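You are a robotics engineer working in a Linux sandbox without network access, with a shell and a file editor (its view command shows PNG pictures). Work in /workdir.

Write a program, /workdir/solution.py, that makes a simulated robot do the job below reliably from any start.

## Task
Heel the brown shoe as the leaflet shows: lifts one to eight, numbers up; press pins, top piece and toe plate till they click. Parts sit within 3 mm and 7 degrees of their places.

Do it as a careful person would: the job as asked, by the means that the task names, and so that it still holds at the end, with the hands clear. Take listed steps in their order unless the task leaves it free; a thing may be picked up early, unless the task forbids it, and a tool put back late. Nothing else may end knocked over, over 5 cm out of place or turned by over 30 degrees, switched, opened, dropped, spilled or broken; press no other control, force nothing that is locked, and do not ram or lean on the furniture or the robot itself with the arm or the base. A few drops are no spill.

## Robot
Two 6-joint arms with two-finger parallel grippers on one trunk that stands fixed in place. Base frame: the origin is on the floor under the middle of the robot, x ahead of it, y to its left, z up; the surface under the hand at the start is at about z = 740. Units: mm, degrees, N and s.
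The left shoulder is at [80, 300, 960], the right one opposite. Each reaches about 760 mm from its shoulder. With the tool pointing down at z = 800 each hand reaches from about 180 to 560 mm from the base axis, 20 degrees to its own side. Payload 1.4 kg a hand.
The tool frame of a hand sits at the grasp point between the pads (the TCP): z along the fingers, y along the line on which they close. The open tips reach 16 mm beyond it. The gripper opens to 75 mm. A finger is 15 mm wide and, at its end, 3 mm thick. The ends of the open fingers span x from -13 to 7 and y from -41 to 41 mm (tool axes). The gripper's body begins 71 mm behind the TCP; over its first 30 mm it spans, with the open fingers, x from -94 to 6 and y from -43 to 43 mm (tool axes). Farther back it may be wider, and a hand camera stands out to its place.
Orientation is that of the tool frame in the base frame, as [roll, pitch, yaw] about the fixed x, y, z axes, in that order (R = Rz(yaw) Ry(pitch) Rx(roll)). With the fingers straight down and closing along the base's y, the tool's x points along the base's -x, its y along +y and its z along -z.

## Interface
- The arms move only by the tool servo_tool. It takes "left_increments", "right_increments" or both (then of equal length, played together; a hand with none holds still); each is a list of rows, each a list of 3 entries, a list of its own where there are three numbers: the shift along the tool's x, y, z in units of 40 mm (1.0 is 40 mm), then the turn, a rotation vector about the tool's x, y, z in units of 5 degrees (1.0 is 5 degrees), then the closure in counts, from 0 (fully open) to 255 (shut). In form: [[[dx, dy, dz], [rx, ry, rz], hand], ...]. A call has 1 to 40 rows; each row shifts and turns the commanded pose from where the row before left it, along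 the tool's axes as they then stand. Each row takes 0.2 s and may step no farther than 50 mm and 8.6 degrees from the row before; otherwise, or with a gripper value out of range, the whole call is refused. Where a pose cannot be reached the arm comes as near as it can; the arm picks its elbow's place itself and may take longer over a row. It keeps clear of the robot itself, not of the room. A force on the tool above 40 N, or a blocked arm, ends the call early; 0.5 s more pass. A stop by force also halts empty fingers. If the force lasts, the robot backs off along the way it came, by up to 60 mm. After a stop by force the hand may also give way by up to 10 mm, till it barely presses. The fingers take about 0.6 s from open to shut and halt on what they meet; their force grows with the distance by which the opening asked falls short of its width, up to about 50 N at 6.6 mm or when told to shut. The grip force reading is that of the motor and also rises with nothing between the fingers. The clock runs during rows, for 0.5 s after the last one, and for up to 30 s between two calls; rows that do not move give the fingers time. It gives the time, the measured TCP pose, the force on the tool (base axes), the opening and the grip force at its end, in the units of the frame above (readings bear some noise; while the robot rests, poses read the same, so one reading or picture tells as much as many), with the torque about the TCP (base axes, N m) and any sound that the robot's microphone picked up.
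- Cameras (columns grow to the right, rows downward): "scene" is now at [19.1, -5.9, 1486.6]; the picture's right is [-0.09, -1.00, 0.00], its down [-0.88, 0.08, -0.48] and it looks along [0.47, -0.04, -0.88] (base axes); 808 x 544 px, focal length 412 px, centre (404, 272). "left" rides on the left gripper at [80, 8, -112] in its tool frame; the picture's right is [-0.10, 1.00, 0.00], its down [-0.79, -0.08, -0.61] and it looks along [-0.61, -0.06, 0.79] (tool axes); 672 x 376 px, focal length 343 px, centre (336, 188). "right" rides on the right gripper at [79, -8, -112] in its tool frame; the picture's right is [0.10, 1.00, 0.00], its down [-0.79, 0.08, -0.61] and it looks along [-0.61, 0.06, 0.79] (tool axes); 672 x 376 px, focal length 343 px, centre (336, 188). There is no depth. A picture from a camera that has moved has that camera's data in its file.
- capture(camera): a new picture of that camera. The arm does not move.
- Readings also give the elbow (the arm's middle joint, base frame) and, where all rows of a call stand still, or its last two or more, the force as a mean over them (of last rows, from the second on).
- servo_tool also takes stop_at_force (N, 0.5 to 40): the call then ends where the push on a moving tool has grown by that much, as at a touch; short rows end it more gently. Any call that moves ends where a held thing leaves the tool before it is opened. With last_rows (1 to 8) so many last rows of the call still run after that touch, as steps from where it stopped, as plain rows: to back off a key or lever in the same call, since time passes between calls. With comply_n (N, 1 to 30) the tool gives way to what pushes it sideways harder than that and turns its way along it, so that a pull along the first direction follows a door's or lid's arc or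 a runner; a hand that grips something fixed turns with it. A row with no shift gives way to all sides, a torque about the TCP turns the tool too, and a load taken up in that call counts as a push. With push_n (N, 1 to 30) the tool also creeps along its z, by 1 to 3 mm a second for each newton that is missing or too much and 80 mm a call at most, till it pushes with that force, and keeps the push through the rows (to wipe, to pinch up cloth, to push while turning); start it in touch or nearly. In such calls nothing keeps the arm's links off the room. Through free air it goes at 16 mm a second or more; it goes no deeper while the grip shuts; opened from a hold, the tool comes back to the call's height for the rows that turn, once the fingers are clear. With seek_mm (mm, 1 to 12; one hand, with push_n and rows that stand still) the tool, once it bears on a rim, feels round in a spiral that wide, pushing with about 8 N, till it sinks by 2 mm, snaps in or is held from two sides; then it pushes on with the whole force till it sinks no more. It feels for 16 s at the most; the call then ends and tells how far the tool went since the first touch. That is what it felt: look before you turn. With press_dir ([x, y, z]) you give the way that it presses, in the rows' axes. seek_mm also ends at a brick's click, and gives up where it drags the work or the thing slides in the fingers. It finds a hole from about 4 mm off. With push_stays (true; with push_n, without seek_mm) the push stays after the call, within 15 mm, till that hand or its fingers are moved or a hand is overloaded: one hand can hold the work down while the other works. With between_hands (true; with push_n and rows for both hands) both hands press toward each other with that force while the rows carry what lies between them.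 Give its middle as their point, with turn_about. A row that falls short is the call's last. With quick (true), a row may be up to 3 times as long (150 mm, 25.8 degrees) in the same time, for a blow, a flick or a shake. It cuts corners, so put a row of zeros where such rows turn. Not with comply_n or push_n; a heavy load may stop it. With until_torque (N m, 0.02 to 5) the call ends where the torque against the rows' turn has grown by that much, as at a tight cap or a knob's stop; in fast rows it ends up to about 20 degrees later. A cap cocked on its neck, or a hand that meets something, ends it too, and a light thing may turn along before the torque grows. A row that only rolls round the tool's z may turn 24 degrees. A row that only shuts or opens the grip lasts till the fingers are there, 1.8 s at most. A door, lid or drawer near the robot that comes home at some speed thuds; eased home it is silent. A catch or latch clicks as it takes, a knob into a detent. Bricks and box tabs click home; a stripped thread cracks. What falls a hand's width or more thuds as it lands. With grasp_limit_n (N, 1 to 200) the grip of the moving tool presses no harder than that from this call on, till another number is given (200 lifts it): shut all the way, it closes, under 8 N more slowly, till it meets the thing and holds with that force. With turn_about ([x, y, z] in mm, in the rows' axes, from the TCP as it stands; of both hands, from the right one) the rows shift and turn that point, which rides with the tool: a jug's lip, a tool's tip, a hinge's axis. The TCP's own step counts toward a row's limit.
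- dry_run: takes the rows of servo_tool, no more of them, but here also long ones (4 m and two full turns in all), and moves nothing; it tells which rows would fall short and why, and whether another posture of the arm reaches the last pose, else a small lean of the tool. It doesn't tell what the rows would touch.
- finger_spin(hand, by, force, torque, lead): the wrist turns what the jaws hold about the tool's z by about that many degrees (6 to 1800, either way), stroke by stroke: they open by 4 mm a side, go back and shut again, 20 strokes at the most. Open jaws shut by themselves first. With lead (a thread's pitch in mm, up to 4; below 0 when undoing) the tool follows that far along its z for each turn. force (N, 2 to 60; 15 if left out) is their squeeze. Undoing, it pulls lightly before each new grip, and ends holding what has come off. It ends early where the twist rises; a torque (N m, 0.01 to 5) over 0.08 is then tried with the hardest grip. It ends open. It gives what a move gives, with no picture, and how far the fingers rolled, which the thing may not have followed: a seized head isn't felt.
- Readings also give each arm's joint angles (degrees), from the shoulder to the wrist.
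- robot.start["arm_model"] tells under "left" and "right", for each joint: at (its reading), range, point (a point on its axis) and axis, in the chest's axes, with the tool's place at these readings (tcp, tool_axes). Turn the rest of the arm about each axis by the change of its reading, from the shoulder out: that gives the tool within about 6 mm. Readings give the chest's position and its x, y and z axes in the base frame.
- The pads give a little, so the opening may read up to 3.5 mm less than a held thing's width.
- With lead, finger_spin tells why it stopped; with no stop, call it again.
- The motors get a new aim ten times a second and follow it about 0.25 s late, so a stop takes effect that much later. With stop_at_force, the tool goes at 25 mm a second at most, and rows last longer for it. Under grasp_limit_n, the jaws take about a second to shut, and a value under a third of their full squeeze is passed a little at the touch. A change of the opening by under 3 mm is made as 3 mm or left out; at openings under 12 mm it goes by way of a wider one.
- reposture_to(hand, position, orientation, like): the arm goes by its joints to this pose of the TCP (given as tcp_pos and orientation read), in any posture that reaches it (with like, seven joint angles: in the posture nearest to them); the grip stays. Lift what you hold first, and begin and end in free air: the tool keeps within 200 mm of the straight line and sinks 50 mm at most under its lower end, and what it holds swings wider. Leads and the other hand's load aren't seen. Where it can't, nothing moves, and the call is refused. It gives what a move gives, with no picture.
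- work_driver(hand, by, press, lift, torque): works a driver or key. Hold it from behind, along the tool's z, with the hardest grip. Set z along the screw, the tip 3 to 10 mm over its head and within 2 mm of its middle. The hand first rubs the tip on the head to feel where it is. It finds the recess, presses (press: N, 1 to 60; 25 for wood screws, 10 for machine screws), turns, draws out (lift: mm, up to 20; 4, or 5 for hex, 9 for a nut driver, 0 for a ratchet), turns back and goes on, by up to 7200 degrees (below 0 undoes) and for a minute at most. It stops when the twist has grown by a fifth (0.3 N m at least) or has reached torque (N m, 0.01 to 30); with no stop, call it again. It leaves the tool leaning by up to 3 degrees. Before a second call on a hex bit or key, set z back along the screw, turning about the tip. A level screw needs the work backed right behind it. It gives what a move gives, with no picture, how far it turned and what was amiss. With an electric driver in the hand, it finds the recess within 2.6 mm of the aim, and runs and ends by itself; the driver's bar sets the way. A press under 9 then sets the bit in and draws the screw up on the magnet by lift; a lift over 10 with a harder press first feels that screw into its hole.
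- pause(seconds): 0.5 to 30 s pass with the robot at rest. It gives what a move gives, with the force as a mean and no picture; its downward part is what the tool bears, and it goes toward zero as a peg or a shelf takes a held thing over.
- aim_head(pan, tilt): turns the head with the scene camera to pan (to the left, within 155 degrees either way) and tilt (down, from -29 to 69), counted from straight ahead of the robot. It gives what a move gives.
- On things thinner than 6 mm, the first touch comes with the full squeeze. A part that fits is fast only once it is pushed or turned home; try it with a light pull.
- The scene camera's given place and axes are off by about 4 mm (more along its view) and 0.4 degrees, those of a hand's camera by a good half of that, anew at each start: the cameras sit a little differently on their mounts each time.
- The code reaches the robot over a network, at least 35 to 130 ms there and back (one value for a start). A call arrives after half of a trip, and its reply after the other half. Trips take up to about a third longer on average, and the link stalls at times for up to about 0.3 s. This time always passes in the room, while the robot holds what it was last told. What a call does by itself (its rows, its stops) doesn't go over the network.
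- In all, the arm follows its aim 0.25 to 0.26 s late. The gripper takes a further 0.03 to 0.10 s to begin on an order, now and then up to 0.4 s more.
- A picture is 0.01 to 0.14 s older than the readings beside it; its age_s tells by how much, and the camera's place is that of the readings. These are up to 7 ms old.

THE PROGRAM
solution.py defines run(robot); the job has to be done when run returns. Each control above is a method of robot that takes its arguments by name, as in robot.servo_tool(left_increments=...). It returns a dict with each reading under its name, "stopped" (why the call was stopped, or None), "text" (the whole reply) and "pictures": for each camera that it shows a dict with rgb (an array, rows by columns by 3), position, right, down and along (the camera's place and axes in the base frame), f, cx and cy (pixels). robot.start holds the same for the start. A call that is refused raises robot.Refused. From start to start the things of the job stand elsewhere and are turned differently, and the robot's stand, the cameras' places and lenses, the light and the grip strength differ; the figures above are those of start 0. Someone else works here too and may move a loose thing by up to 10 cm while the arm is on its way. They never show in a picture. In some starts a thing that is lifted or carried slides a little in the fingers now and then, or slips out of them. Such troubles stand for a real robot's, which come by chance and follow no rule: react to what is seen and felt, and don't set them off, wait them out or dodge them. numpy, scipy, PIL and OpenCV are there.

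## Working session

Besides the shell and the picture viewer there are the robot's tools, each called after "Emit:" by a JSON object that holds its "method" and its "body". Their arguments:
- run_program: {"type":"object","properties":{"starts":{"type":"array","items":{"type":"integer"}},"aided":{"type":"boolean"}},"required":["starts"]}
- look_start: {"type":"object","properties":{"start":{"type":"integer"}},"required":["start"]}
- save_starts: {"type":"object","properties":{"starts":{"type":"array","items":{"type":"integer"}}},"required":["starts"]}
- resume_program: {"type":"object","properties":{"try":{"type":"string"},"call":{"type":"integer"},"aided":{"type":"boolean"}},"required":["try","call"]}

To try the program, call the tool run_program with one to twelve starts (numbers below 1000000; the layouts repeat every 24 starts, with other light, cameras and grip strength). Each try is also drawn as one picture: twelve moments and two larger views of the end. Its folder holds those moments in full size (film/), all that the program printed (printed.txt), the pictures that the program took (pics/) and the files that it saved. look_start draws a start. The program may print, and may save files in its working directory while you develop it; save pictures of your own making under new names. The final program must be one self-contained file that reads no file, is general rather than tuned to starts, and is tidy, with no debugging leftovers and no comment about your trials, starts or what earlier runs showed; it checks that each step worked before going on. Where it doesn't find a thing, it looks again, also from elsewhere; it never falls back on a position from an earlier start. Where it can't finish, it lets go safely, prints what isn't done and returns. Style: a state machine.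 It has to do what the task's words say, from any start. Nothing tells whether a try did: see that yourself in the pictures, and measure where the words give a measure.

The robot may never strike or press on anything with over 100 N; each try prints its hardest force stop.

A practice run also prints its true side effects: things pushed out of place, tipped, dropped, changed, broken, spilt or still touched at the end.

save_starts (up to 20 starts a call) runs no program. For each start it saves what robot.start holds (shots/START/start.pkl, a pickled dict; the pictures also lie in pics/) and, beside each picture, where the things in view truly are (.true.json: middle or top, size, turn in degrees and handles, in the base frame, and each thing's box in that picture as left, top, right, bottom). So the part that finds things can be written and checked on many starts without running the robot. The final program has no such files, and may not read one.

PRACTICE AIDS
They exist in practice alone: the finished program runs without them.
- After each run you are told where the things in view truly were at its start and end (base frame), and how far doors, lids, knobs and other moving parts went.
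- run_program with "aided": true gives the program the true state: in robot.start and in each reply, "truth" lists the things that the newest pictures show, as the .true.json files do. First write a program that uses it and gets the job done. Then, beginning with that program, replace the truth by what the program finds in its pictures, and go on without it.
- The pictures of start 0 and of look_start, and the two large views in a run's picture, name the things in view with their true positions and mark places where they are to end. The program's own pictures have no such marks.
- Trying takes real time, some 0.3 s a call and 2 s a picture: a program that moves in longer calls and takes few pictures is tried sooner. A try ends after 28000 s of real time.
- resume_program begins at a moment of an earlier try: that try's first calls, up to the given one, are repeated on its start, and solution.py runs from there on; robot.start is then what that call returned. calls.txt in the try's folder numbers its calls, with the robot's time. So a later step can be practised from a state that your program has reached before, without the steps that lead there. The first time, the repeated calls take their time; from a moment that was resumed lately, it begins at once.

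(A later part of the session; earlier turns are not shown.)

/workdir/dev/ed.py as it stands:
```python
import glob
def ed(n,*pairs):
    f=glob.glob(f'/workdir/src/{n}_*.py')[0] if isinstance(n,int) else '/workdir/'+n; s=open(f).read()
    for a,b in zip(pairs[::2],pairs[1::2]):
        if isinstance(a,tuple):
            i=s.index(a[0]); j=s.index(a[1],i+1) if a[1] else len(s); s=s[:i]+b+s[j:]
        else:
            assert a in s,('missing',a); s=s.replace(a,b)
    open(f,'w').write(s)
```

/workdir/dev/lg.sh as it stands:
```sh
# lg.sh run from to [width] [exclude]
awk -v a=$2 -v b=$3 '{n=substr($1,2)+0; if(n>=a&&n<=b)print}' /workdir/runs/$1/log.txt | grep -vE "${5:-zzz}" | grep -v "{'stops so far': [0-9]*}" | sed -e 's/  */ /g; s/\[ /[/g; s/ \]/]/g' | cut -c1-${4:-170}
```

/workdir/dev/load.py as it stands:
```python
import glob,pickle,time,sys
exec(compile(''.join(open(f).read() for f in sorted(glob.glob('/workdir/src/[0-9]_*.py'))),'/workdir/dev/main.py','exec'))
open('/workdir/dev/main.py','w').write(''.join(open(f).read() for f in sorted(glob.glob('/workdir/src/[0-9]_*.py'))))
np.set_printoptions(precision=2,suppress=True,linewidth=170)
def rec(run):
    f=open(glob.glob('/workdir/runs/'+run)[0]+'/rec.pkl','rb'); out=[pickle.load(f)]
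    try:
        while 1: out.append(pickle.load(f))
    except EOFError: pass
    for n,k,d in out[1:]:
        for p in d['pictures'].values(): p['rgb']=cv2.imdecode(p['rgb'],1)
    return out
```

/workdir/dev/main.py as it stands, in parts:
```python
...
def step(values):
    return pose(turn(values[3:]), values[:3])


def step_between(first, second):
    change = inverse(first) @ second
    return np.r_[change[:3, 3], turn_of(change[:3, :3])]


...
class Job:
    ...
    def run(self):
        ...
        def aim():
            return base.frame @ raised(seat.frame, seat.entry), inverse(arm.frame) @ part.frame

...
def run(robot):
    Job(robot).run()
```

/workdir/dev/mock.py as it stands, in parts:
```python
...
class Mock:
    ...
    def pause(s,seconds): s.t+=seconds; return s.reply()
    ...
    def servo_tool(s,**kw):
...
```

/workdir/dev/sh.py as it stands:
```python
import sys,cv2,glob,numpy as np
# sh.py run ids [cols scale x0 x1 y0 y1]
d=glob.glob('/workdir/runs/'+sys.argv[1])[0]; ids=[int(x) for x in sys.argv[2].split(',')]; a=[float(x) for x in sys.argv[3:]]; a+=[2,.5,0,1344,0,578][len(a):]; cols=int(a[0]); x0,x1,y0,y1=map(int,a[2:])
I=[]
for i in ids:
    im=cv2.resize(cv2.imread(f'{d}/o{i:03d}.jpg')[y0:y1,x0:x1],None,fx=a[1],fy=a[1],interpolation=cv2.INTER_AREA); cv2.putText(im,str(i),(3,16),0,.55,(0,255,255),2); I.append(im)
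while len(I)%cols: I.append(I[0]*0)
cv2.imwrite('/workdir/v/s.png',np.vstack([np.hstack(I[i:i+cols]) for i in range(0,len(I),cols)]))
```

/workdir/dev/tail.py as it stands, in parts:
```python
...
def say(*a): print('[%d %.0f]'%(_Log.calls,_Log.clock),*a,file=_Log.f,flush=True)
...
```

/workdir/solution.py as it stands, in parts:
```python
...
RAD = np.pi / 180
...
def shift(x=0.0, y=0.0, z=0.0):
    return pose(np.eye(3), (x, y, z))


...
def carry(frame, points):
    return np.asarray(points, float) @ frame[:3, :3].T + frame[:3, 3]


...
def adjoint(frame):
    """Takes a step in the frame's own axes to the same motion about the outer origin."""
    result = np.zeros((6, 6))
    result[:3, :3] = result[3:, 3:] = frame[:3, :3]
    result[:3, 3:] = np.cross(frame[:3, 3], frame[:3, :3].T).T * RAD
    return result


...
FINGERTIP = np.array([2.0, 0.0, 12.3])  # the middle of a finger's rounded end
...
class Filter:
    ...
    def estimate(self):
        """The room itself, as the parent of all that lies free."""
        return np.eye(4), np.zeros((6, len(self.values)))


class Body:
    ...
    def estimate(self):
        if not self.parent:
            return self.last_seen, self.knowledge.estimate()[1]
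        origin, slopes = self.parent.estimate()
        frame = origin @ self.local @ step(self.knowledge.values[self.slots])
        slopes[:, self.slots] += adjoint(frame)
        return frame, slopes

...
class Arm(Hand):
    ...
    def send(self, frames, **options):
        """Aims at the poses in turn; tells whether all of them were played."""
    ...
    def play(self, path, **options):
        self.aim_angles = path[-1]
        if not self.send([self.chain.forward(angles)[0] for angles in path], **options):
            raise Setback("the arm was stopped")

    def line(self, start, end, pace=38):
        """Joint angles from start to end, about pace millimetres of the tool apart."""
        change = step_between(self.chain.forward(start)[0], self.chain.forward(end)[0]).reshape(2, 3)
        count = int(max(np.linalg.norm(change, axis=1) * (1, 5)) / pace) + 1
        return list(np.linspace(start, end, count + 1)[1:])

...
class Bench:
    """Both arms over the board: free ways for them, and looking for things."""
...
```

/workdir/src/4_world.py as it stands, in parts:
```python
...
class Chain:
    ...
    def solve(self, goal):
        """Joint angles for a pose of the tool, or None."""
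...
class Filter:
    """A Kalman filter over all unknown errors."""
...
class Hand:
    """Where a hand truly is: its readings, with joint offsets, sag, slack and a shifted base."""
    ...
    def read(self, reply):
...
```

```bash
cd /workdir && sh dev/lg.sh 010_start0 268 387 170 settle
```

```text
[268 468] look l shoe:0.98/0.30[0.8 -0.1 -0.2 0.1 0. 0.2] L8:0.94/0.61 top piece:0.76/0.69[-0.9 0.4 0.5 -0.6 1.2 -4.1]
[272 476] look l shoe:0.97/0.37[-0.2 -0.2 0.3 -0. 0.1 0.1] L8:0.83/0.44 top piece:0.80/0.71[0.1 1.1 0.6 0.1 -0. 0.5]
[276 484] look l shoe:0.96/0.32[-0.6 0.6 -0.5 0.1 -0.1 -0.2] L8:0.89/0.48 top piece:0.86/0.69[0.2 0.8 0.4 0.1 0.1 0.4]
[276 484] lined up [-0.73 0.32 -0. 0.71 1. 0.03] 6.8
[279 488] swing -11.3 missing 2.8 [-1.6 -0.44 4.19 0.59 1.07 0.07] [0.8 -0.4 5.5]
[279 488] inhand [-0.51 2.05 1.29 0.44 0.98 -3.48]
[279 488] == PUSH top piece 
[280 488] bear 4 [-0.73 -0.52 4.11 0.73 1.13 0.05] [-3.6 1.8 0.7]
[281 490] bear 8 [-0.34 -0.12 3.22 0.74 1.23 0.09] [7. -7. 9.3]
[282 491] bear 12 [-0.03 1.14 1.75 1.08 1.26 0.1] [1.2 -0.8 10.6]
[283 492] bear 16 [-0.02 2.8 0.19 1.51 1.27 0.11] [0.4 0.9 15.7]
[284 493] bear 20 [0.36 4.44 -2.06 1.79 1.46 0.13] [2.2 -1.5 20.2]
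[285 494] bear 24 [1.03 5.22 -4.23 2.29 1.74 0.2] [-2.9 1.5 20.8]
[286 495] bear 28 [0.6 6.46 -9.58 3.14 2.22 0.3] [1. 0.5 23.5]
[287 496] bear 9 [-1.36 1.53 0.87 1.29 3.23 0.58] [-6. 5.2 8.7]
[288 498] bear 0 [-0.38 -0.34 3.94 0.88 3.28 0.81] [-7.2 5.9 -2.8]
[288 498] XX push top piece the top piece did not click
[288 498] == RECOVER top piece the top piece did not click
[290 501] swing 12.0 missing 1.0 [0.5 -0.81 14.02 -0.01 3.84 0.9] [2.2 -2.3 -0.8]
[290 501] == OFFER top piece 
[292 504] look l shoe:0.96/0.27[0.3 -0.4 -0.3 0. -0. 0.] L8:0.90/0.57 top piece:0.85/0.69[0.1 0.3 0.2 0.2 -0.1 0.1]
[296 512] look l shoe:0.97/0.37[0.1 0.1 0.1 -0. 0. 0.1] L8:0.81/0.44 top piece:0.86/0.69[0.1 0.4 0.2 0.2 0. 0.]
[300 519] look l shoe:0.91/0.30[-0.1 0.1 -0.1 0. -0. -0.1] L8:0.79/0.48 top piece:0.85/0.69[-0. 0.4 0.2 0.1 -0.1 0.3]
[300 519] lined up [-0.4 -0.12 -0. 0.38 -0.47 0.36] 7.4
[302 522] swing -11.9 missing 6.6 [-0.3 0.95 2.22 0.52 -0.35 0.33] [-3.7 3.7 0.6]
[302 522] XX offer top piece the top piece did not go on
[302 522] == RECOVER top piece the top piece did not go on
[304 525] swing 12.0 missing -6.1 [0.09 1.49 17.19 -0.75 0.58 0.3] [7.7 -5.3 2.3]
[304 525] == OFFER top piece 
[306 528] look l shoe:0.98/0.28[0.3 -0.4 0. 0. 0. 0.] L8:0.90/0.56 top piece:0.88/0.69[0.1 0.1 0. -0. 0. -0.1]
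[310 536] look l shoe:0.97/0.36[0. -0.1 0. 0. 0. 0.] L8:0.81/0.43 top piece:0.85/0.69[0. 0.2 0.1 0. -0.1 -0.2]
[314 543] look l shoe:0.87/0.28[0.1 -0.1 -0.3 0. -0. -0.] L8:0.82/0.50 top piece:0.78/0.69[0. 0.1 0.1 0.1 0.1 -0.]
[316 546] look l shoe:0.91/0.29[-0.7 0.3 0. 0. 0. -0.1] L8:0.85/0.48 top piece:0.78/0.69[0. 0.1 0.1 0.1 0.1 -0.]
[316 546] lined up [0.16 0.16 0. -0.83 0.55 -0.08] 7.5
[318 549] swing -12.0 missing 5.9 [-0.13 1.13 2.15 -0.79 0.61 -0.14] [-3.8 3. 1.4]
[318 549] XX offer top piece the top piece did not go on
[318 549] == RECOVER top piece the top piece did not go on
[319 550] swing 12.0 missing -3.2 [-0.52 1.27 15.99 -2.04 1.45 -0.16] [3.6 -2.9 0.5]
[319 550] == OFFER top piece 
[321 553] look l shoe:0.96/0.27[0.5 -0.3 -0.4 0.1 0. 0.1] L8:0.89/0.57 top piece:0.85/0.69[-0.1 0. 0. -0. -0.1 -0.1]
[325 561] look l shoe:0.97/0.35[0.5 -0.2 -0.1 0. -0. 0.1] L8:0.77/0.43 top piece:0.80/0.69[-0. 0.2 0.1 0. 0. 0.]
[327 564] look l shoe:0.96/0.30[-0.4 0.1 -0. -0. 0. -0.] L8:0.74/0.45 top piece:0.83/0.69[0. 0.1 0. -0.1 -0.1 -0.]
[327 564] lined up [0.3 0.29 0. 0.17 -0.41 0.25] 5.0
[329 567] swing -9.5 missing 3.4 [-0.63 1.95 2.31 0.54 -0.39 0.18] [-7.1 7.3 -0.6]
[329 567] inhand [-0.34 3.47 2.12 1. 1.06 -3.9]
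[329 567] == PUSH top piece 
[330 568] bear 4 [-0.45 2.15 2.11 0.55 -0.22 0.18] [-4.6 4.4 0.]
[331 569] bear 8 [-1.24 2.86 1.22 0.61 -0.2 0.07] [5.2 -4.9 10.3]
[332 570] bear 12 [-0.34 3.71 -0.75 0.9 -0.1 0.04] [-2.8 2.5 8.6]
[333 571] bear 16 [-0.15 4.26 -1.82 1.21 -0.01 -0.] [2.4 -1.5 14.8]
[334 572] bear 20 [0.07 5.19 -3.09 1.42 -0.09 -0.05] [0.2 -0.2 18.3]
[335 573] !! servo_tool {'heard': 'snap'}
[335 573] bear 24 [-0.34 6.78 -6.44 1.99 0.22 -0.1] [0.5 1.1 22.5]
[336 574] bear 28 [-0.01 8.04 -11.4 2.32 0.12 -0.22] [0.2 0.8 24.6]
[337 576] bear 9 [-1.88 3.56 -1.18 0.59 1.05 0.03] [4.8 -4.2 12.6]
[338 578] bear 0 [-1. 2.08 1.48 0.1 1.01 0.12] [-8.4 7.1 -3.9]
[338 578] == RELEASE top piece 
[339 579] == CHECK top piece 
[341 581] look l shoe:0.96/0.58[-1.3 0.7 0.2 0. 0.1 -0.2] ~L8:0.80/0.19 top piece:0.81/1.00[-0.1 -0.6 1.2 0.2 -0. 3.4]
[341 581] sits top piece [-0.07 -0.23 1.51 0.14 0.01 3.38]
[341 581] == PICK toe plate 
[341 581] plan toe plate right tilt 22 yaw 1 to shoe [24. 14. 142. -2. 99. 18.] [14. 26. 85. 42. 95. 11.]
[345 590] look r block:0.97/0.96 toe plate:0.82/1.00[-0.7 0.9 0.8 0.1 0. -0.7]
[349 598] look r block:0.90/0.89 toe plate:0.83/1.00[-0.6 0.8 0.3 -0. -0. -0.2]
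[349 598] lined up [-0.02 0.47 0.01 -0.82 -0.7 0.38] 0.9
[350 599] opening 27.6
[350 599] == OFFER toe plate 
[352 604] look r shoe:0.97/0.51[-0.4 0.4 -0.6 0. 0.1 0.2] toe plate:0.87/0.75[0.7 0.5 3. 0. 0.5 0.2]
[355 609] look r shoe:0.99/0.45[0.6 0.1 -0.1 0. 0. 0.1] toe plate:0.82/0.75[-0. 0.1 0.2 -0.2 -0.6 -0.2]
[355 609] lined up [-0.56 0.75 -0. 0.33 0.35 -0.26] 5.6
[358 613] swing -11.1 missing 1.7 [-0.18 1.14 1.72 0.79 0.29 -0.22] [-3.6 -1.1 0.6]
[358 613] inhand [-0.17 1.56 -0.53 1.15 0.87 0.21]
[358 613] == PUSH toe plate 
[359 614] bear 4 [0.48 1.46 1.55 0.88 0.29 -0.22] [0.9 0.2 2.2]
[360 615] bear 8 [1.08 1.79 0.6 0.99 0.21 -0.19] [3.1 0.5 6.3]
[361 616] bear 12 [0.97 2.33 -0.44 1.17 0.22 -0.28] [0.8 0.3 9.7]
[362 617] bear 16 [0.3 2.89 -2.05 1.39 0.23 -0.29] [0.9 -0.1 14.4]
[363 618] bear 20 [-0.18 3.53 -3.29 1.56 0.23 -0.39] [2.4 1. 19.1]
[364 619] bear 24 [-0.77 5.52 -5.87 1.87 0.24 -0.39] [1.6 1. 21.6]
[365 620] bear 28 [-0.97 5.65 -8.14 1.96 0.24 -0.4] [2.3 0.7 26.4]
[366 622] bear 9 [-0.91 1.55 -0.56 0.52 0.11 -0.43] [3.3 0.8 12.8]
[367 623] bear 0 [-0.83 0.77 2.02 0.2 0.19 -0.38] [-6. -1.5 -0.8]
[367 623] XX push toe plate the toe plate did not click
[367 623] == RECOVER toe plate the toe plate did not click
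[368 625] swing 12.0 missing 0.5 [-0.19 -0.17 14.03 -1.28 -0.11 -0.43] [5.1 1.8 -0.2]
[368 625] == OFFER toe plate 
[370 628] look r shoe:0.95/0.54[-0.4 -0.1 0.3 -0. 0. -0.] toe plate:0.86/0.75[0. 0.4 0.3 0.3 -0. 0.3]
[374 636] look r shoe:0.99/0.45[0.3 0.3 -0.2 0. 0. 0.] toe plate:0.83/0.75[-0. 0.2 0.1 0. -0.4 -0.2]
[374 636] lined up [0.2 -0.62 0. 0.39 0.01 -0.09] 5.0
[377 640] swing -10.5 missing 0.6 [-0.65 0.48 1.76 1.21 0.16 -0.15] [-1.2 -0.1 1.6]
[377 640] inhand [-0.17 1.99 -0.19 1.48 0.73 0.36]
[377 640] == PUSH toe plate 
[378 640] bear 4 [-0.33 0.81 1.8 1.31 0.07 -0.11] [-2.2 0.2 1.4]
[379 642] bear 8 [-0.15 1.34 0.85 1.42 0.09 -0.11] [-2.6 -0.4 5.2]
[380 643] bear 12 [-0.24 1.59 -0.59 1.61 0.08 -0.12] [-4.6 -1.7 8.9]
[381 644] bear 16 [-0.44 2.47 -1.49 1.89 0.09 -0.12] [-1. 0.9 13.6]
[382 645] bear 20 [-0.26 3.32 -3.2 2.12 0.1 -0.12] [-4.8 -0.7 16.5]
[383 646] bear 24 [-0.37 5.13 -5.64 2.52 0.11 -0.12] [1.6 0.9 22.]
[384 647] bear 28 [-0.38 6.03 -10.3 2.89 0.13 -0.13] [-0.9 0.1 25.2]
[385 649] bear 9 [0.89 1.49 -0.33 1.2 0.07 -0.01] [3.5 0.4 13.3]
[386 650] bear 0 [0.2 0.68 2.92 0.82 0.16 -0.04] [6.1 1.7 3.3]
[386 650] XX push toe plate the toe plate did not click
[386 650] == RECOVER toe plate the toe plate did not click
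```

```bash
cd /workdir && ls runs/010_start0/o2[56]*; python dev/sh.py '010_start0' 258,266,276,327,341,349,355,374,553 3 .75 380 1000 0 440
```

```text
runs/010_start0/o253.jpg
runs/010_start0/o258.jpg
runs/010_start0/o262.jpg
runs/010_start0/o265.jpg
runs/010_start0/o268.jpg[ WARN:0@0.013] global loadsave.cpp:275 findDecoder imread_('/workdir/runs/010_start0/o266.jpg'): can't open/read file: check file path/integrity
Traceback (most recent call last):
  File "/workdir/dev/sh.py", line 6, in <module>
    im=cv2.resize(cv2.imread(f'{d}/o{i:03d}.jpg')[y0:y1,x0:x1],None,fx=a[1],fy=a[1],interpolation=cv2.INTER_AREA); cv2.putText(im,str(i),(3,16),0,.55,(0,255,255),2); I.append(im)
                  ~~~~~~~~~~~~~~~~~~~~~~~~~~~~~~~^^^^^^^^^^^^^
TypeError: 'NoneType' object is not subscriptable
```

```bash
cd /workdir && cat > dev/sh.py <<'E'
import sys,cv2,glob,numpy as np,os
# sh.py run ids [cols scale x0 x1 y0 y1 gamma]; an id may be run:id
ids=sys.argv[2].split(','); a=[float(x) for x in sys.argv[3:]]; a+=[2,.5,0,1344,0,578,1][len(a):]; cols=int(a[0]); x0,x1,y0,y1=map(int,a[2:6])
I=[]; run=sys.argv[1]
for i in ids:
    if ':' in i: run,i=i.split(':')
    d=run if run[0]=='/' else glob.glob('/workdir/runs/'+run)[0]
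    f=min(glob.glob(d+'/o*.jpg'),key=lambda f:abs(int(os.path.basename(f)[1:-4])-int(i)+.1))
    im=cv2.resize(cv2.imread(f)[y0:y1,x0:x1],None,fx=a[1],fy=a[1],interpolation=cv2.INTER_AREA); im=((im/255.)**a[6]*255).astype(np.uint8); cv2.putText(im,os.path.basename(f)[1:-4],(3,16),0,.55,(0,255,255),2); I.append(im)
while len(I)%cols: I.append(I[0]*0)
cv2.imwrite('/workdir/v/s.png',np.vstack([np.hstack(I[i:i+cols]) for i in range(0,len(I),cols)]))
E
python dev/sh.py '010_start0' 258,265,276,327,341,349,355,374,553 3 .8 380 1000 0 440 .7
```

```text
(no output)
```

View /workdir/v/s.png

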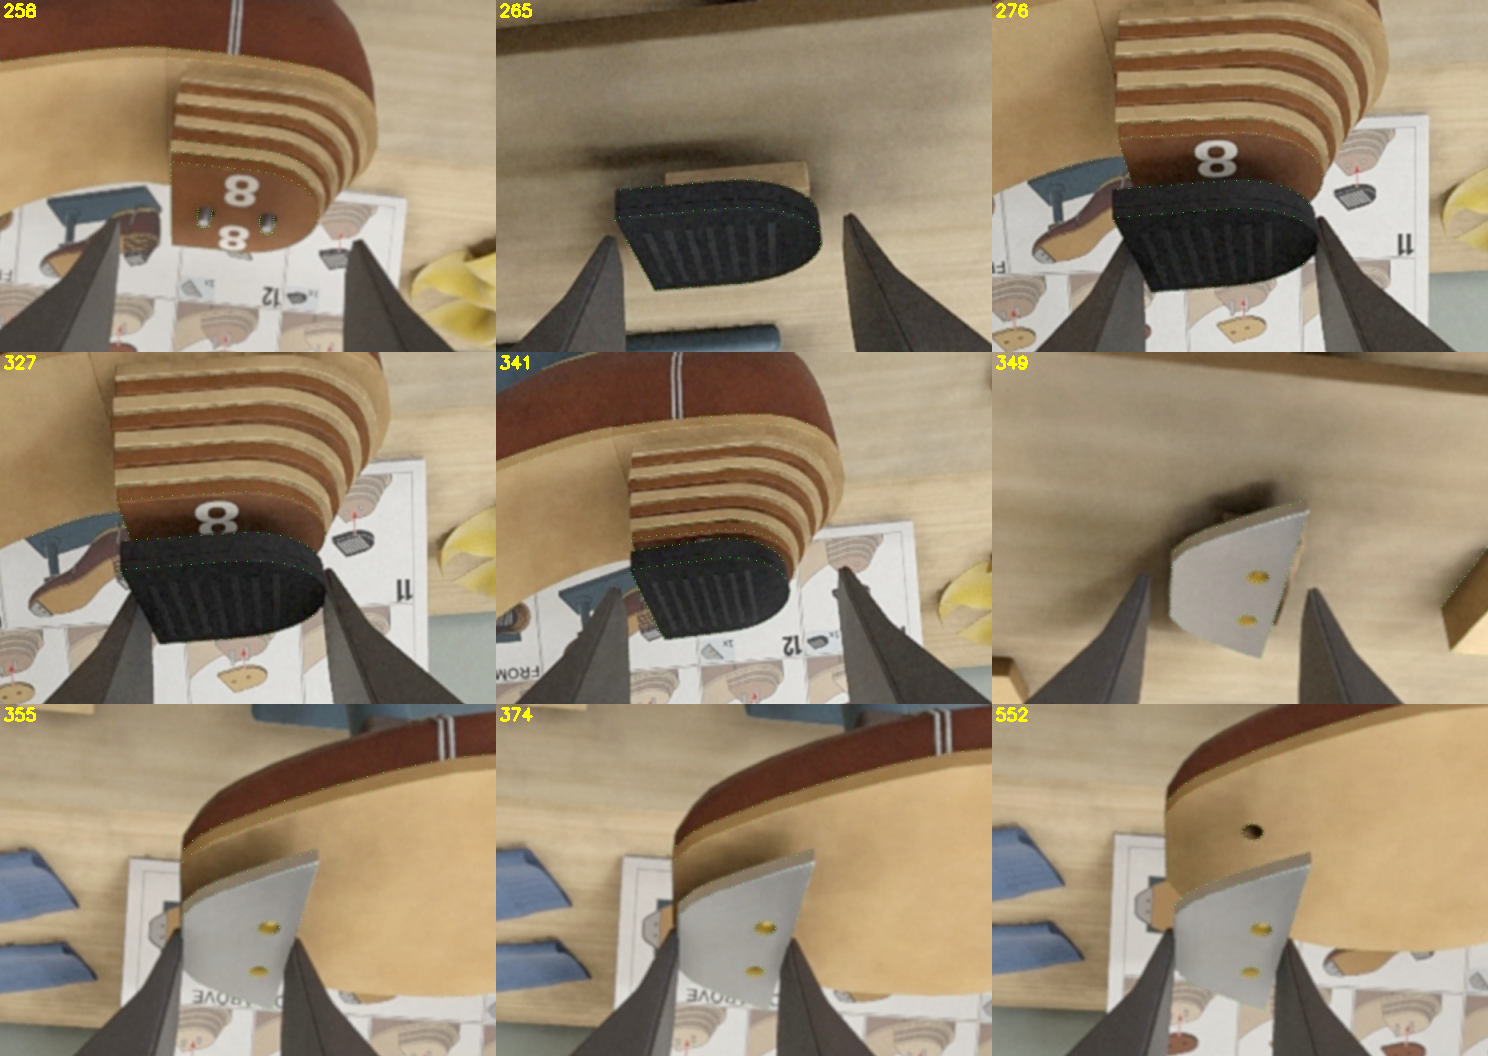

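```bash
cd /workdir && grep -hE "inhand|swing -" runs/010_start0/log.txt | sed -e 's/  */ /g' | head -22; cat > dev/d1.py <<'E'
import sys; sys.path.insert(0,'dev')
from load import *
def aims(run):
    R=rec(run); H={k:Hand(Filter(),R[0],k) for k in('left','right')}; aim={k:h.reading for k,h in H.items()}
    for i,(n,kw,d) in enumerate(R[1:],1):
        for k in H:
            if k+'_increments' in kw:
                for a,b,g in kw[k+'_increments']: aim[k]=aim[k]@step(np.r_[np.array(a)*40,np.array(b)*5])
                H[k].read(d); yield i,k,H[k],aim[k],d,kw
                if d['stopped']: aim[k]=H[k].reading
if __name__=='__main__':
  for run in sys.argv[1:]:
    out=[]
    for i,k,h,a,d,kw in aims(run):
        e=np.linalg.norm(step_between(h.reading,a).reshape(2,3),axis=1)
        if e[0]>70 or d['stopped']: out.append((i,k,e,h.chain.solve(a)-h.angles,h.force,len(kw[k+'_increments']),(d['stopped'] or '')[:17]))
    print(run)
    for o in sorted(out,key=lambda o:(not o[-1],-o[2][0]))[:9]: print(*o)
E
python dev/d1.py 010_start19 010_start0 009_start6
```

```text
[35 55] swing -12.9 missing 1.0 [ 0.45 0.49 6.17 -0.52 0.24 -1.42] [-7.1 5.3 1.3]
[35 55] inhand [-0.01 -0.12 -0.36 -0.56 1.04 -0.01]
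[62 98] swing -12.1 missing 1.0 [ 0.42 0.76 7.04 -0.27 0.44 0.7 ] [-1. 1.3 2.6]
[62 98] inhand [ 0.45 0.17 0.06 -0.54 1.06 -0.06]
[88 142] swing -11.1 missing -0.5 [-0.34 -0.41 33.27 0.33 -0.79 0.28] [-1.3 0.6 3.1]
[88 142] inhand [-0.01 -0.81 -1.87 0.03 -0.47 0.28]
[115 190] swing -12.8 missing 0.2 [-0.65 -0.31 29.66 0.91 -0.18 0.09] [-0.9 -2.1 1.7]
[115 190] inhand [-0.04 0.1 -3.81 2.35 -0. -0.28]
[135 225] swing -12.1 missing 3.3 [-1.2 -0.66 29.38 0.43 0.04 -0.48] [-2.3 1.3 2.9]
[135 225] inhand [-0.12 -1.42 0.01 -0.11 -0.71 0.37]
[160 270] swing -11.7 missing -1.3 [-1.14 -0.59 18.48 0.5 0.23 0.1 ] [-4.1 -2.7 0.6]
[160 270] inhand [ 0.01 -0.69 -0.81 1.81 -0.42 -0.01]
[188 322] swing -10.8 missing -0.2 [ 0.07 0.23 13.42 0.08 -0.36 -0.09] [-1.9 0.7 0.6]
[188 322] inhand [-0.05 1.32 -0.95 0.68 -0.62 1.55]
[209 360] swing -11.2 missing 0.7 [-0. 0.4 9.72 0.36 0.26 -0.02] [-3.4 3.1 -1.1]
[209 360] inhand [-0.16 -1.61 -0.28 1.25 0.75 0.24]
[235 405] swing -13.2 missing -1.8 [-0.89 -0.79 5.09 0.34 0.73 -0.28] [-7.5 -7.5 0. ]
[235 405] inhand [ 0.27 -1.48 0.45 2.43 2. 1.02]
[255 444] swing -11.4 missing -1.4 [-0.01 0.32 2.99 1.25 -0.01 -0.06] [-1.5 -0.8 1.2]
[255 444] inhand [ 0.1 -2.71 1.05 1.79 1.09 -0.1 ]
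[279 488] swing -11.3 missing 2.8 [-1.6 -0.44 4.19 0.59 1.07 0.07] [ 0.8 -0.4 5.5]
[279 488] inhand [-0.51 2.05 1.29 0.44 0.98 -3.48]
010_start19
213 right [141.58  26.63] [ 0.1   6.98  5.24 14.4   0.3  -0.07] [2.6 1.  3.9] 2 stopped in row 2 
64 right [140.81  26.47] [-0.09  7.54  5.07 13.86  0.36 -0.15] [3.2 1.1 1.5] 2 stopped in row 2 
160 right [138.85  25.89] [-0.04  7.54  5.25 13.09  0.65 -0.15] [4.4 1.5 4.7] 2 stopped in row 2 
42 right [133.12  24.7 ] [-0.03  7.    5.26 12.45  0.61 -0.15] [2.3 1.1 3.1] 2 stopped in row 2 
197 right [114.78  21.22] [-0.03  5.93  4.06 11.21  0.33 -0.12] [1.3 0.9 3.9] 2 stopped in row 2 
178 right [114.62  21.72] [-0.07  5.81  3.4  12.52  0.32 -0.14] [ 0.6 -0.9  2.8] 3 stopped in row 3 
212 right [110.67  20.41] [-0.02  5.73  3.94 10.73  0.1   0.03] [ 3.1  1.  15.6] 3 
63 right [106.96  19.55] [0.07 5.74 4.07 9.76 0.29 0.03] [ 3.5  2.4 17.2] 2 
159 right [105.75  19.73] [-0.03  5.98  3.44 10.29  0.46  0.  ] [-1.4 -0.1 16.2] 2 
010_start0
286 left [136.87  25.92] [ 0.19  9.36  5.87 10.45 -2.99 -0.35] [ 1.   0.5 23.5] 2 
336 left [136.86  25.9 ] [-0.01  9.66  5.33 10.57 -4.63  0.18] [ 0.2  0.8 24.6] 2 
41 left [123.26  22.5 ] [0.02 8.38 4.91 9.19 0.39 0.06] [-3.   1.3 21.4] 2 
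285 left [120.8   22.52] [ 0.19  8.28  5.08  8.94 -2.99 -0.14] [-2.9  1.5 20.8] 2 
68 left [120.72  22.19] [-0.01  8.02  5.17  9.01  0.16 -0.04] [ 3.  -2.6 23.5] 2 
335 left [119.67  22.27] [ 0.06  8.26  4.84  8.91 -3.74 -0.  ] [ 0.5  1.1 22.5] 2 
506 right [115.55  22.25] [-0.09  7.69  5.96  8.6  -0.25 -0.29] [-0.5  0.4 23.8] 2 
565 right [114.93  21.97] [ 0.    7.55  6.11  8.32 -0.16 -0.24] [ 0.4  0.4 24.8] 2 
465 right [114.08  21.84] [-0.1   7.76  5.92  8.16 -0.62 -0.17] [ 3.2 -0.4 27.6] 2 
009_start6
75 left [145.45  29.05] [ 0.01  8.93  6.42 13.68 -0.68  0.19] [ 4.1 -1.6 29.2] 3 
47 left [144.91  28.62] [-0.12  9.05  6.43 13.16 -0.09 -0.04] [ 4.5 -1.5 28.1] 3 
74 left [124.75  24.52] [-0.06  7.7   5.36 11.47 -0.54  0.03] [ 3.   0.8 24.2] 3 
46 left [124.5  24.2] [-0.01  7.78  5.41 11.04 -0.06  0.06] [ 2.3 -0.8 24.7] 3 
73 left [100.93  19.65] [-0.04  5.9   4.39  9.35 -0.49  0.02] [ 3.3  0.  19.5] 2 
45 left [100.03  19.59] [-0.02  5.84  4.2   9.55 -0.15 -0.03] [-0.2 -0.1 16.5] 2 
44 left [82.38 15.75] [-0.03  4.97  3.48  7.31 -0.11 -0.03] [ 1.9 -1.5 14.7] 2 
72 left [80.46 15.79] [-0.11  4.67  3.2   7.91 -0.45  0.03] [ 1.3  1.1 12.1] 2 
```

```bash
cd /workdir && cat > dev/d2.py <<'E'
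from d1 import *
for run,ids in(('010_start19',[*range(39,43),*range(60,65),*range(157,161),*range(175,179),*range(194,198),*range(210,214)]),('009_start6',[45,46,47,74,75]),('010_start0',[285,286,336])):
    last=None
    for i,k,h,a,d,kw in aims(run):
        if i in ids:
            e0=np.linalg.norm(step_between(last[0],last[1]).reshape(2,3),axis=1); e1=np.linalg.norm(step_between(last[0],a).reshape(2,3),axis=1)
            print(i,'before',e0,'asked',e1,h.chain.solve(a)-last[2],'aim',a[:3,3].round(),'moved %.1f'%np.linalg.norm((h.reading-last[0])[:3,3]),'dt %.1f'%(d['clock']-last[3]),bool(d['stopped']))
        last=h.reading,a,h.angles,d['clock']
E
python dev/d2.py; cat runs/010_start19/printed.txt | head
```

```text
39 before [26.35  4.67] asked [54.58  9.75] [-0.    2.81  2.05  4.88  0.2  -0.02] aim [519. -62. 873.] moved 2.5 dt 1.0 False
40 before [52.31  9.45] asked [81.45 14.64] [ 0.    4.34  3.07  7.24  0.28 -0.02] aim [503. -70. 850.] moved 3.6 dt 1.0 False
41 before [78.14 14.14] asked [106.86  19.39] [ 0.    5.86  4.06  9.46  0.41 -0.04] aim [486. -79. 829.] moved 3.2 dt 1.0 False
42 before [103.73  18.88] asked [130.96  24.  ] [-0.    7.36  5.05 11.6   0.49 -0.04] aim [468. -89. 810.] moved 4.0 dt 1.7 True
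60 before [20.84  1.97] asked [27.11  4.84] [-0.    1.28  1.04  2.54  0.06 -0.01] aim [530. -55. 896.] moved 0.9 dt 1.1 False
61 before [26.52  4.84] asked [55.45  9.95] [-0.    2.79  2.07  5.08  0.12 -0.01] aim [514. -64. 873.] moved 1.4 dt 1.0 False
62 before [54.32  9.85] asked [82.86 15.03] [ 0.    4.31  3.1   7.59  0.18 -0.01] aim [498. -73. 852.] moved 2.0 dt 1.0 False
63 before [80.85 14.73] asked [108.95  19.95] [ 0.    5.81  4.12 10.02  0.23 -0.02] aim [479. -83. 832.] moved 2.1 dt 1.0 False
64 before [106.96  19.55] asked [133.6   24.77] [-0.    7.31  5.13 12.34  0.31 -0.03] aim [461. -93. 815.] moved 7.4 dt 1.5 True
157 before [26.8   4.68] asked [55.4   9.93] [-0.    2.77  2.08  5.11  0.23 -0.03] aim [511. -67. 873.] moved 1.7 dt 1.0 False
158 before [53.8   9.72] asked [82.43 15.01] [ 0.    4.27  3.1   7.6   0.32 -0.04] aim [494. -76. 852.] moved 2.1 dt 1.0 False
159 before [80.41 14.5 ] asked [107.95  19.83] [ 0.    5.76  4.11  9.96  0.42 -0.05] aim [476. -86. 833.] moved 2.2 dt 1.1 False
160 before [105.75  19.73] asked [133.08  24.79] [-0.    7.24  5.13 12.39  0.53 -0.07] aim [457. -96. 816.] moved 5.8 dt 1.5 True
175 before [14.45  1.87] asked [28.15  5.03] [ 0.    1.27  1.05  2.7   0.07 -0.01] aim [529. -57. 893.] moved 0.9 dt 1.0 False
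176 before [27.27  4.93] asked [57.46 10.28] [-0.    2.79  2.11  5.39  0.14 -0.02] aim [513. -66. 869.] moved 3.2 dt 1.2 False
177 before [54.77 10.18] asked [86.05 15.51] [ 0.    4.32  3.15  8.05  0.19 -0.02] aim [495. -75. 845.] moved 3.5 dt 1.2 False
178 before [82.53 15.21] asked [113.07  20.62] [ 0.    5.81  4.18 10.63  0.26 -0.03] aim [475. -86. 824.] moved 3.9 dt 1.7 True
194 before [18.17  1.73] asked [27.92  4.98] [-0.    1.27  1.05  2.68  0.07 -0.01] aim [527. -56. 892.] moved 0.6 dt 1.0 False
195 before [27.58  4.88] asked [56.94 10.22] [-0.    2.79  2.1   5.33  0.14 -0.02] aim [510. -65. 869.] moved 2.3 dt 1.0 False
196 before [54.86 10.01] asked [84.98 15.39] [ 0.    4.31  3.14  7.93  0.19 -0.03] aim [493. -74. 847.] moved 3.6 dt 1.2 False
197 before [81.52 14.79] asked [111.2   20.31] [ 0.    5.81  4.15 10.37  0.24 -0.03] aim [474. -84. 826.] moved 3.7 dt 1.5 True
210 before [27.24  4.97] asked [57.49 10.34] [-0.    2.79  2.11  5.42  0.08 -0.01] aim [509. -64. 869.] moved 2.6 dt 1.2 False
211 before [55.17 10.14] asked [85.9  15.54] [ 0.    4.31  3.15  8.09  0.12 -0.02] aim [491. -73. 845.] moved 3.1 dt 1.2 False
212 before [82.79 15.14] asked [112.7   20.61] [ 0.    5.8   4.18 10.64  0.16 -0.02] aim [472. -83. 825.] moved 2.2 dt 1.2 False
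213 before [110.67  20.41] asked [138.79  25.72] [-0.    7.3   5.21 13.2   0.18 -0.02] aim [452. -94. 807.] moved 4.5 dt 1.5 True
45 before [82.38 15.75] asked [103.95  19.89] [ 0.    6.28  4.67  8.95 -0.14 -0.02] aim [428. 137. 837.] moved 5.3 dt 1.0 False
46 before [100.03  19.59] asked [128.01  24.71] [ 0.    7.9   5.8  11.   -0.18 -0.02] aim [409. 145. 818.] moved 3.7 dt 1.2 False
47 before [124.5  24.2] asked [149.88  29.23] [ 0.    9.49  6.91 12.86 -0.17 -0.03] aim [390. 153. 803.] moved 6.1 dt 1.3 False
74 before [100.93  19.65] asked [127.5   24.82] [ 0.    7.74  5.8  11.26 -0.5   0.08] aim [404. 161. 819.] moved 2.9 dt 1.2 False
75 before [124.75  24.52] asked [150.01  29.54] [ 0.    9.31  6.93 13.32 -0.62  0.1 ] aim [384. 169. 806.] moved 5.5 dt 1.2 False
285 before [101.03  18.9 ] asked [123.12  22.81] [-0.    8.29  5.44  8.83 -3.52 -0.05] aim [427.  49. 828.] moved 2.4 dt 1.1 False
286 before [120.8   22.52] asked [141.5   26.45] [-0.    9.69  6.33 10.14 -3.86 -0.09] aim [414.  58. 814.] moved 5.5 dt 1.0 False
336 before [119.67  22.27] asked [141.48  26.21] [-0.    9.7   6.29  9.87 -4.78  0.11] aim [414.  55. 811.] moved 5.2 dt 1.1 False
Stopped: the arm was stopped. Not done: pin 1, pin 2, lift 1, lift 2, lift 3, lift 4, lift 5, lift 6, lift 7, lift 8, top piece, toe plate.
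```

```bash
cd /workdir && head -45 runs/010_start19/calls.txt | tail -12; cat > dev/mk2.py <<'E'
from d1 import *
A=[a for i,k,h,a,d,kw in aims('010_start19') if i==37][0]
open('dev/x2.py','w').write('''
def run(robot):
    B=Bench(robot); A=B.arms[1]; A.aim=np.array(%r); A.aim_angles=A.chain.solve(A.aim); A.closure=255
    def bear(f,pace,w=1,**k):
        frame, slopes = A.estimate()
        levers = (adjoint(shift(*-carry(frame, FINGERTIP))) @ slopes[:, A.offsets])[2] / RAD / 1000
        g=A.angles - A.DROOP - levers * f / A.STIFFNESS*np.array([1,1,1,w,1,1]); ok=True
        try: A.play(A.line(A.aim_angles,g,pace),**k)
        except Setback: ok=False
        say(pace,w,f,'OK' if ok else 'STOP',g-A.angles,A.force,A.reading[:3,3]); return ok
    for pace,w in((15,1),(5,1),(40,1),(15,.75),(15,1.25)):
        for f in(6,12,16,20,24,28):
            if not bear(f,pace,w): break
        bear(0,25)
    for f in (15,25):
        r=robot.servo_tool(right_increments=[[[0,0,0],[0,0,0],255]]*20,push_n=f,press_dir=(-A.reading[2,:3]).tolist()); A.read(r); say('push_n',f,A.force,A.reading[:3,3],A.angles)
'''%A.tolist())
E
python dev/mk2.py; cat src/[0-9]_*.py dev/x2.py dev/tail.py > solution.py
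```

```text
34 54.0 s capture
35 55.3 s servo_tool
36 56.5 s servo_tool
37 57.7 s servo_tool
38 58.7 s servo_tool
39 59.7 s servo_tool
40 60.7 s servo_tool
41 61.7 s servo_tool
42 63.4 s servo_tool
43 64.6 s servo_tool
44 65.8 s servo_tool
45 70.7 s servo_tool
```

Emit:
{"method": "resume_program", "body": {"try": "010_start19", "call": 37}}

```text
start 19: the program ran to its end; ended at 58 s after 0 calls; force stops 0; side effects: heel pin is still touched; picture: runs/011_start19/film.png
truly, at the start (base frame, mm): number one heel lift middle [590.0, 255.0, 760.0], turned -90.0 degrees; number two heel lift middle [475.0, -331.0, 760.0], turned -90.0 degrees; number three heel lift middle [475.0, 147.0, 760.0], turned -90.0 degrees; number four heel lift middle [590.0, -439.0, 760.0], turned -90.0 degrees; number five heel lift middle [590.0, 145.0, 760.0], turned -90.0 degrees; number six heel lift middle [475.0, 248.0, 760.0], turned -90.0 degrees; number seven heel lift middle [475.0, -443.0, 760.0], turned -90.0 degrees; number eight heel lift middle [590.0, -339.0, 760.0], turned -90.0 degrees; heel pin middle [395.0, -115.0, 775.0], turned -90.0 degrees; heel pin middle [395.0, -160.0, 775.0], turned -90.0 degrees; rubber top piece middle [395.0, -20.0, 762.0], turned -90.0 degrees; toe plate middle [394.0, -247.0, 757.0], turned -90.0 degrees; brown lasted shoe middle [550.0, -125.0, 828.0], turned -90.0 degrees; heel building board middle [505.0, -95.0, 752.0], turned -90.0 degrees; red flannel middle [769.0, 456.0, 758.0], its own corners [[713.0, 508.0, 741.0], [744.0, 401.0, 741.0], [875.0, 381.0, 741.0], [824.0, 567.0, 741.0]], 35% lying open; blue sock middle [756.0, -519.0, 743.0], its own corners (two of the hem, then the upper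 outer ends) [[697.0, -661.0, 745.0], [827.0, -529.0, 744.0], [772.0, -355.0, 745.0], [714.0, -377.0, 748.0]], the middle of its top edge [743.0, -539.0, 743.0], 100% lying open
truly, at the end (base frame, mm): number one heel lift middle [590.0, 255.0, 760.0], turned -90.0 degrees; number two heel lift middle [475.0, -331.0, 760.0], turned -90.0 degrees; number three heel lift middle [475.0, 147.0, 760.0], turned -90.0 degrees; number four heel lift middle [590.0, -439.0, 760.0], turned -90.0 degrees; number five heel lift middle [590.0, 145.0, 760.0], turned -90.0 degrees; number six heel lift middle [475.0, 248.0, 760.0], turned -90.0 degrees; number seven heel lift middle [475.0, -443.0, 760.0], turned -90.0 degrees; number eight heel lift middle [590.0, -339.0, 760.0], turned -90.0 degrees; heel pin middle [550.0, -45.0, 896.0], turned -83.0 degrees; rubber top piece middle [395.0, -20.0, 762.0], turned -90.0 degrees; toe plate middle [394.0, -247.0, 757.0], turned -90.0 degrees; brown lasted shoe middle [550.0, -125.0, 828.0], turned -90.0 degrees; heel building board middle [505.0, -95.0, 752.0], turned -90.0 degrees; heel leaflet middle [830.0, -120.0, 873.0], turned -97.0 degrees; yellow duster middle [833.0, 259.0, 756.0], its own corners [[934.0, 307.0, 741.0], [908.0, 194.0, 741.0], [843.0, 159.0, 771.0], [721.0, 264.0, 741.0]], 36% lying open
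im_angles=A.chain.solve(A.aim); A.closure=255
  File "solution.py", line 949, in __init__
    self.arms = [Arm(robot, self.world.room, side) for side in ("left", "right")]
                 ~~~^^^^^^^^^^^^^^^^^^^^^^^^^^^^^^
  File "solution.py", line 812, in __init__
    super().__init__(knowledge, robot.start, side)
    ~~~~~~~~~~~~~~~~^^^^^^^^^^^^^^^^^^^^^^^^^^^^^^
  File "solution.py", line 621, in __init__
    shot = start["pictures"][side]
           ~~~~~~~~~~~~~~~~~^^^^^^
KeyError: 'left'
```

```bash
cd /workdir; d=$(ls -t runs | head -1); echo $d; sh dev/lg.sh $d 0 999 170 '!!'
```

```text
011_start19
[0 0] Traceback (most recent call last):
 File "solution.py", line 1416, in run
 try: _run(_Robot(robot))
 ~~~~^^^^^^^^^^^^^^^
 File "solution.py", line 1356, in run
 B=Bench(robot); A=B.arms[1]; A.aim=np.array([[-0.7465868012619225, -0.4557768021489777, 0.4846397164949865, 545.8140014088768], [-0.37096460950471344, 0.889904183162422,
 File "solution.py", line 949, in __init__
 self.arms = [Arm(robot, self.world.room, side) for side in ("left", "right")]
 ~~~^^^^^^^^^^^^^^^^^^^^^^^^^^^^^^
 File "solution.py", line 812, in __init__
 super().__init__(knowledge, robot.start, side)
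 ~~~~~~~~~~~~~~~~^^^^^^^^^^^^^^^^^^^^^^^^^^^^^^
 File "solution.py", line 621, in __init__
 shot = start["pictures"][side]
 ~~~~~~~~~~~~~~~~~^^^^^^
KeyError: 'left'

[0 0] real time 78
```

```bash
cd /workdir && sed -i 's/^    B=Bench(robot); A=/    robot.start={**robot.start,"pictures":dict.fromkeys(("left","right"),dict(right=(1,0,0),down=(0,1,0),along=(0,0,1),position=(0,0,0)))}\n&/' dev/x2.py && cat src/[0-9]_*.py dev/x2.py dev/tail.py > solution.py
```

```text
(no output)
```

Emit:
{"method": "resume_program", "body": {"try": "010_start19", "call": 37}}

```text
start 19: the program ran to its end; ended at 101 s after 28 calls; force stops 0; side effects: heel pin is still touched; picture: runs/012_start19/film.png
truly, at the start (base frame, mm): number one heel lift middle [590.0, 255.0, 760.0], turned -90.0 degrees; number two heel lift middle [475.0, -331.0, 760.0], turned -90.0 degrees; number three heel lift middle [475.0, 147.0, 760.0], turned -90.0 degrees; number four heel lift middle [590.0, -439.0, 760.0], turned -90.0 degrees; number five heel lift middle [590.0, 145.0, 760.0], turned -90.0 degrees; number six heel lift middle [475.0, 248.0, 760.0], turned -90.0 degrees; number seven heel lift middle [475.0, -443.0, 760.0], turned -90.0 degrees; number eight heel lift middle [590.0, -339.0, 760.0], turned -90.0 degrees; heel pin middle [395.0, -115.0, 775.0], turned -90.0 degrees; heel pin middle [395.0, -160.0, 775.0], turned -90.0 degrees; rubber top piece middle [395.0, -20.0, 762.0], turned -90.0 degrees; toe plate middle [394.0, -247.0, 757.0], turned -90.0 degrees; brown lasted shoe middle [550.0, -125.0, 828.0], turned -90.0 degrees; heel building board middle [505.0, -95.0, 752.0], turned -90.0 degrees; red flannel middle [769.0, 456.0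, 758.0], its own corners [[713.0, 508.0, 741.0], [744.0, 401.0, 741.0], [875.0, 381.0, 741.0], [824.0, 567.0, 741.0]], 35% lying open; blue sock middle [756.0, -519.0, 743.0], its own corners (two of the hem, then the upper outer ends) [[697.0, -661.0, 745.0], [827.0, -529.0, 744.0], [772.0, -355.0, 745.0], [714.0, -377.0, 748.0]], the middle of its top edge [743.0, -539.0, 743.0], 100% lying open
truly, at the end (base frame, mm): number one heel lift middle [590.0, 255.0, 760.0], turned -90.0 degrees; number two heel lift middle [475.0, -331.0, 760.0], turned -90.0 degrees; number three heel lift middle [475.0, 147.0, 760.0], turned -90.0 degrees; number four heel lift middle [590.0, -439.0, 760.0], turned -90.0 degrees; number five heel lift middle [590.0, 145.0, 760.0], turned -90.0 degrees; number six heel lift middle [475.0, 248.0, 760.0], turned -90.0 degrees; number seven heel lift middle [475.0, -443.0, 760.0], turned -90.0 degrees; number eight heel lift middle [590.0, -339.0, 760.0], turned -90.0 degrees; heel pin middle [559.0, -40.0, 884.0], turned -77.0 degrees; heel pin middle [395.0, -160.0, 775.0], turned -90.0 degrees; rubber top piece middle [395.0, -20.0, 762.0], turned -90.0 degrees; toe plate middle [394.0, -247.0, 757.0], turned -90.0 degrees; brown lasted shoe middle [550.0, -125.0, 828.0], turned -90.0 degrees; heel building board middle [505.0, -95.0, 752.0], turned -90.0 degrees; heel leaflet middle [830.0, -120.0, 873.0], turned -97.0 degrees; yellow duster middle [833.0, 259.0, 756.0], its own corners [[934.0, 307.0, 741.0], [908.0, 194.0, 741.0], [843.0, 159.0, 771.0], [721.0, 264.0, 741.0]], 36% lying open
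```

```bash
cd /workdir; d=$(ls -t runs | head -1); echo $d; sh dev/lg.sh $d 0 999 170 '!!'
```

```text
012_start19
[1 59] 15 1 6 OK [-0.03 1.92 1.54 3.58 0.15 0.02] [1.7 1.5 4.] [547. -47.3 915.8]
[2 60] 15 1 12 OK [-0.01 3.94 2.86 7.26 0.29 0.01] [-4.9 -2.1 7.9] [545.5 -47.9 910.6]
[3 61] 15 1 16 OK [-0.06 5.66 3.95 9.52 0.19 -0.14] [-2.9 -1.4 13.] [544.7 -48. 908.1]
[4 62] 15 1 20 OK [0.01 6.97 4.53 12.12 0.44 -0.03] [3. 1.9 18.5] [543.5 -48.6 901.8]
[5 64] 15 1 24 STOP [-0.04 9.14 6.24 14.73 0.58 -0.23] [3.6 2.7 5.9] [547.5 -45.7 907.3]
[6 64] 25 1 0 OK [-0.03 -0.14 -0.04 -0.01 -0.11 -0.02] [-1.8 -1.1 -0.3] [547.4 -45.8 908.]
[7 67] 5 1 6 OK [-0.07 2.08 1.25 3.72 0.08 0.06] [-0.6 -0.6 5.1] [546.3 -45.8 906.6]
[8 69] 5 1 12 OK [0.01 4.48 2.42 7.44 0.14 -0.05] [3.7 2. 13.] [544.7 -47. 904.3]
[9 71] 5 1 16 OK [-0.06 6.12 3.31 10.05 0.3 -0.05] [-1.7 -1.8 15.6] [543.4 -47. 903.]
[10 73] 5 1 20 STOP [-0.01 8.01 4.32 13.55 0.43 -0.26] [4.4 1.1 4.2] [546.3 -45. 907.2]
[11 74] 25 1 0 OK [0.05 -0.2 0.1 -0.12 0.02 0.04] [-1. -1.4 0.1] [546.5 -45.4 908.]
[12 75] 40 1 6 OK [0.17 2.32 0.75 4.37 0.06 0.02] [0. 0.1 6.5] [546.4 -47.5 906.6]
[13 76] 40 1 12 OK [0.04 4.53 2.44 7.72 0.24 -0.02] [4.7 3.3 13.4] [544.5 -48.9 904.5]
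[14 77] 40 1 16 OK [-0.11 5.89 3.8 10.18 0.24 -0.02] [4.2 2.8 16.1] [543.5 -48.5 903.3]
[15 78] 40 1 20 STOP [-0.09 7.71 4.94 13.53 0.43 -0.25] [4.1 2.7 4.9] [546.1 -45.8 907.4]
[16 79] 25 1 0 OK [0. -0.21 0.03 -0.08 0. 0.] [-1.3 -0.5 0.] [546. -45.9 907.8]
[17 80] 15 0.75 6 OK [0.09 2.18 1.05 3.29 0.11 -0.04] [-0.5 -0.1 6.6] [545.7 -47. 906.5]
[18 82] 15 0.75 12 OK [-0.13 4.34 2.76 5.95 0.08 -0.02] [-4.1 -2.1 12.8] [544.2 -46.9 904.4]
[19 83] 15 0.75 16 OK [0.02 6.09 3.5 8.05 0.41 0.02] [2. 1.4 16.8] [542.8 -47.4 903.2]
[20 84] 15 0.75 20 OK [0.06 7.67 3.97 10.29 0.26 -0.13] [1. 0.3 21.] [540.8 -49.4 899.8]
[21 85] 15 0.75 24 STOP [0. 9.56 5.73 13.17 0.53 -0.19] [0.9 -0.5 4.4] [545.2 -46.7 907.]
[22 86] 25 1 0 OK [0. -0.22 0.06 -0.08 -0. -0.] [-4.8 -2.7 -0.2] [545.2 -46.7 907.5]
[23 88] 15 1.25 6 OK [-0.06 1.99 1.38 5.08 0.14 0.01] [-5.6 -1.6 4.1] [543.9 -46.7 905.6]
[24 89] 15 1.25 12 OK [-0. 4.26 3.02 9.73 0.09 0.] [0.8 0.5 12.7] [542.1 -48.1 903.4]
[25 91] 15 1.25 16 STOP [0.04 5.99 4.29 13.98 0.37 -0.2] [3.7 2.2 3.5] [545.2 -46.5 907.1]
[26 91] 25 1 0 OK [0.03 -0.18 0.06 -0.12 0.02 0.03] [-0.8 -0.1 -1.2] [545.2 -46.8 907.9]
[27 96] push_n 15 [0.15 -0.03 12.84] [545. -46.9 904.8] [27.15 36.73 79.83 22.76 88.8 0.35]
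[28 101] push_n 25 [-9.21 -4.75 20.58] [565.4 -34.5 894.7] [27.26 37.79 84.81 9. 88.58 0.44]
[28 101] real time 91
```

```bash
cd /workdir && python - <<'E'
import sys; sys.path.insert(0,'dev')
from ed import ed
ed('dev/x2.py',("    for pace,w in",None),'''    def pause(): A.read(robot.pause(seconds=.5)); say('pause',A.force,A.reading[:3,3],A.angles)
    for f in(6,12,16,20,24,28):
        if not bear(f,15,1,comply_n=30): break
        if f in(12,28): pause()
    bear(9,25); bear(0,25); pause()
    for f in(12,24):
        bear(f,15,1,push_n=f,press_dir=(-A.reading[2,:3]).tolist()); pause()
        A.send([A.aim]); say('still',A.force,A.reading[:3,3])
        if A.force[2]>6: bear(0,25)
        else: A.aim,A.aim_angles=A.reading,A.angles
''')
E
cat src/[0-9]_*.py dev/x2.py dev/tail.py > solution.py
```

```text
(no output)
```

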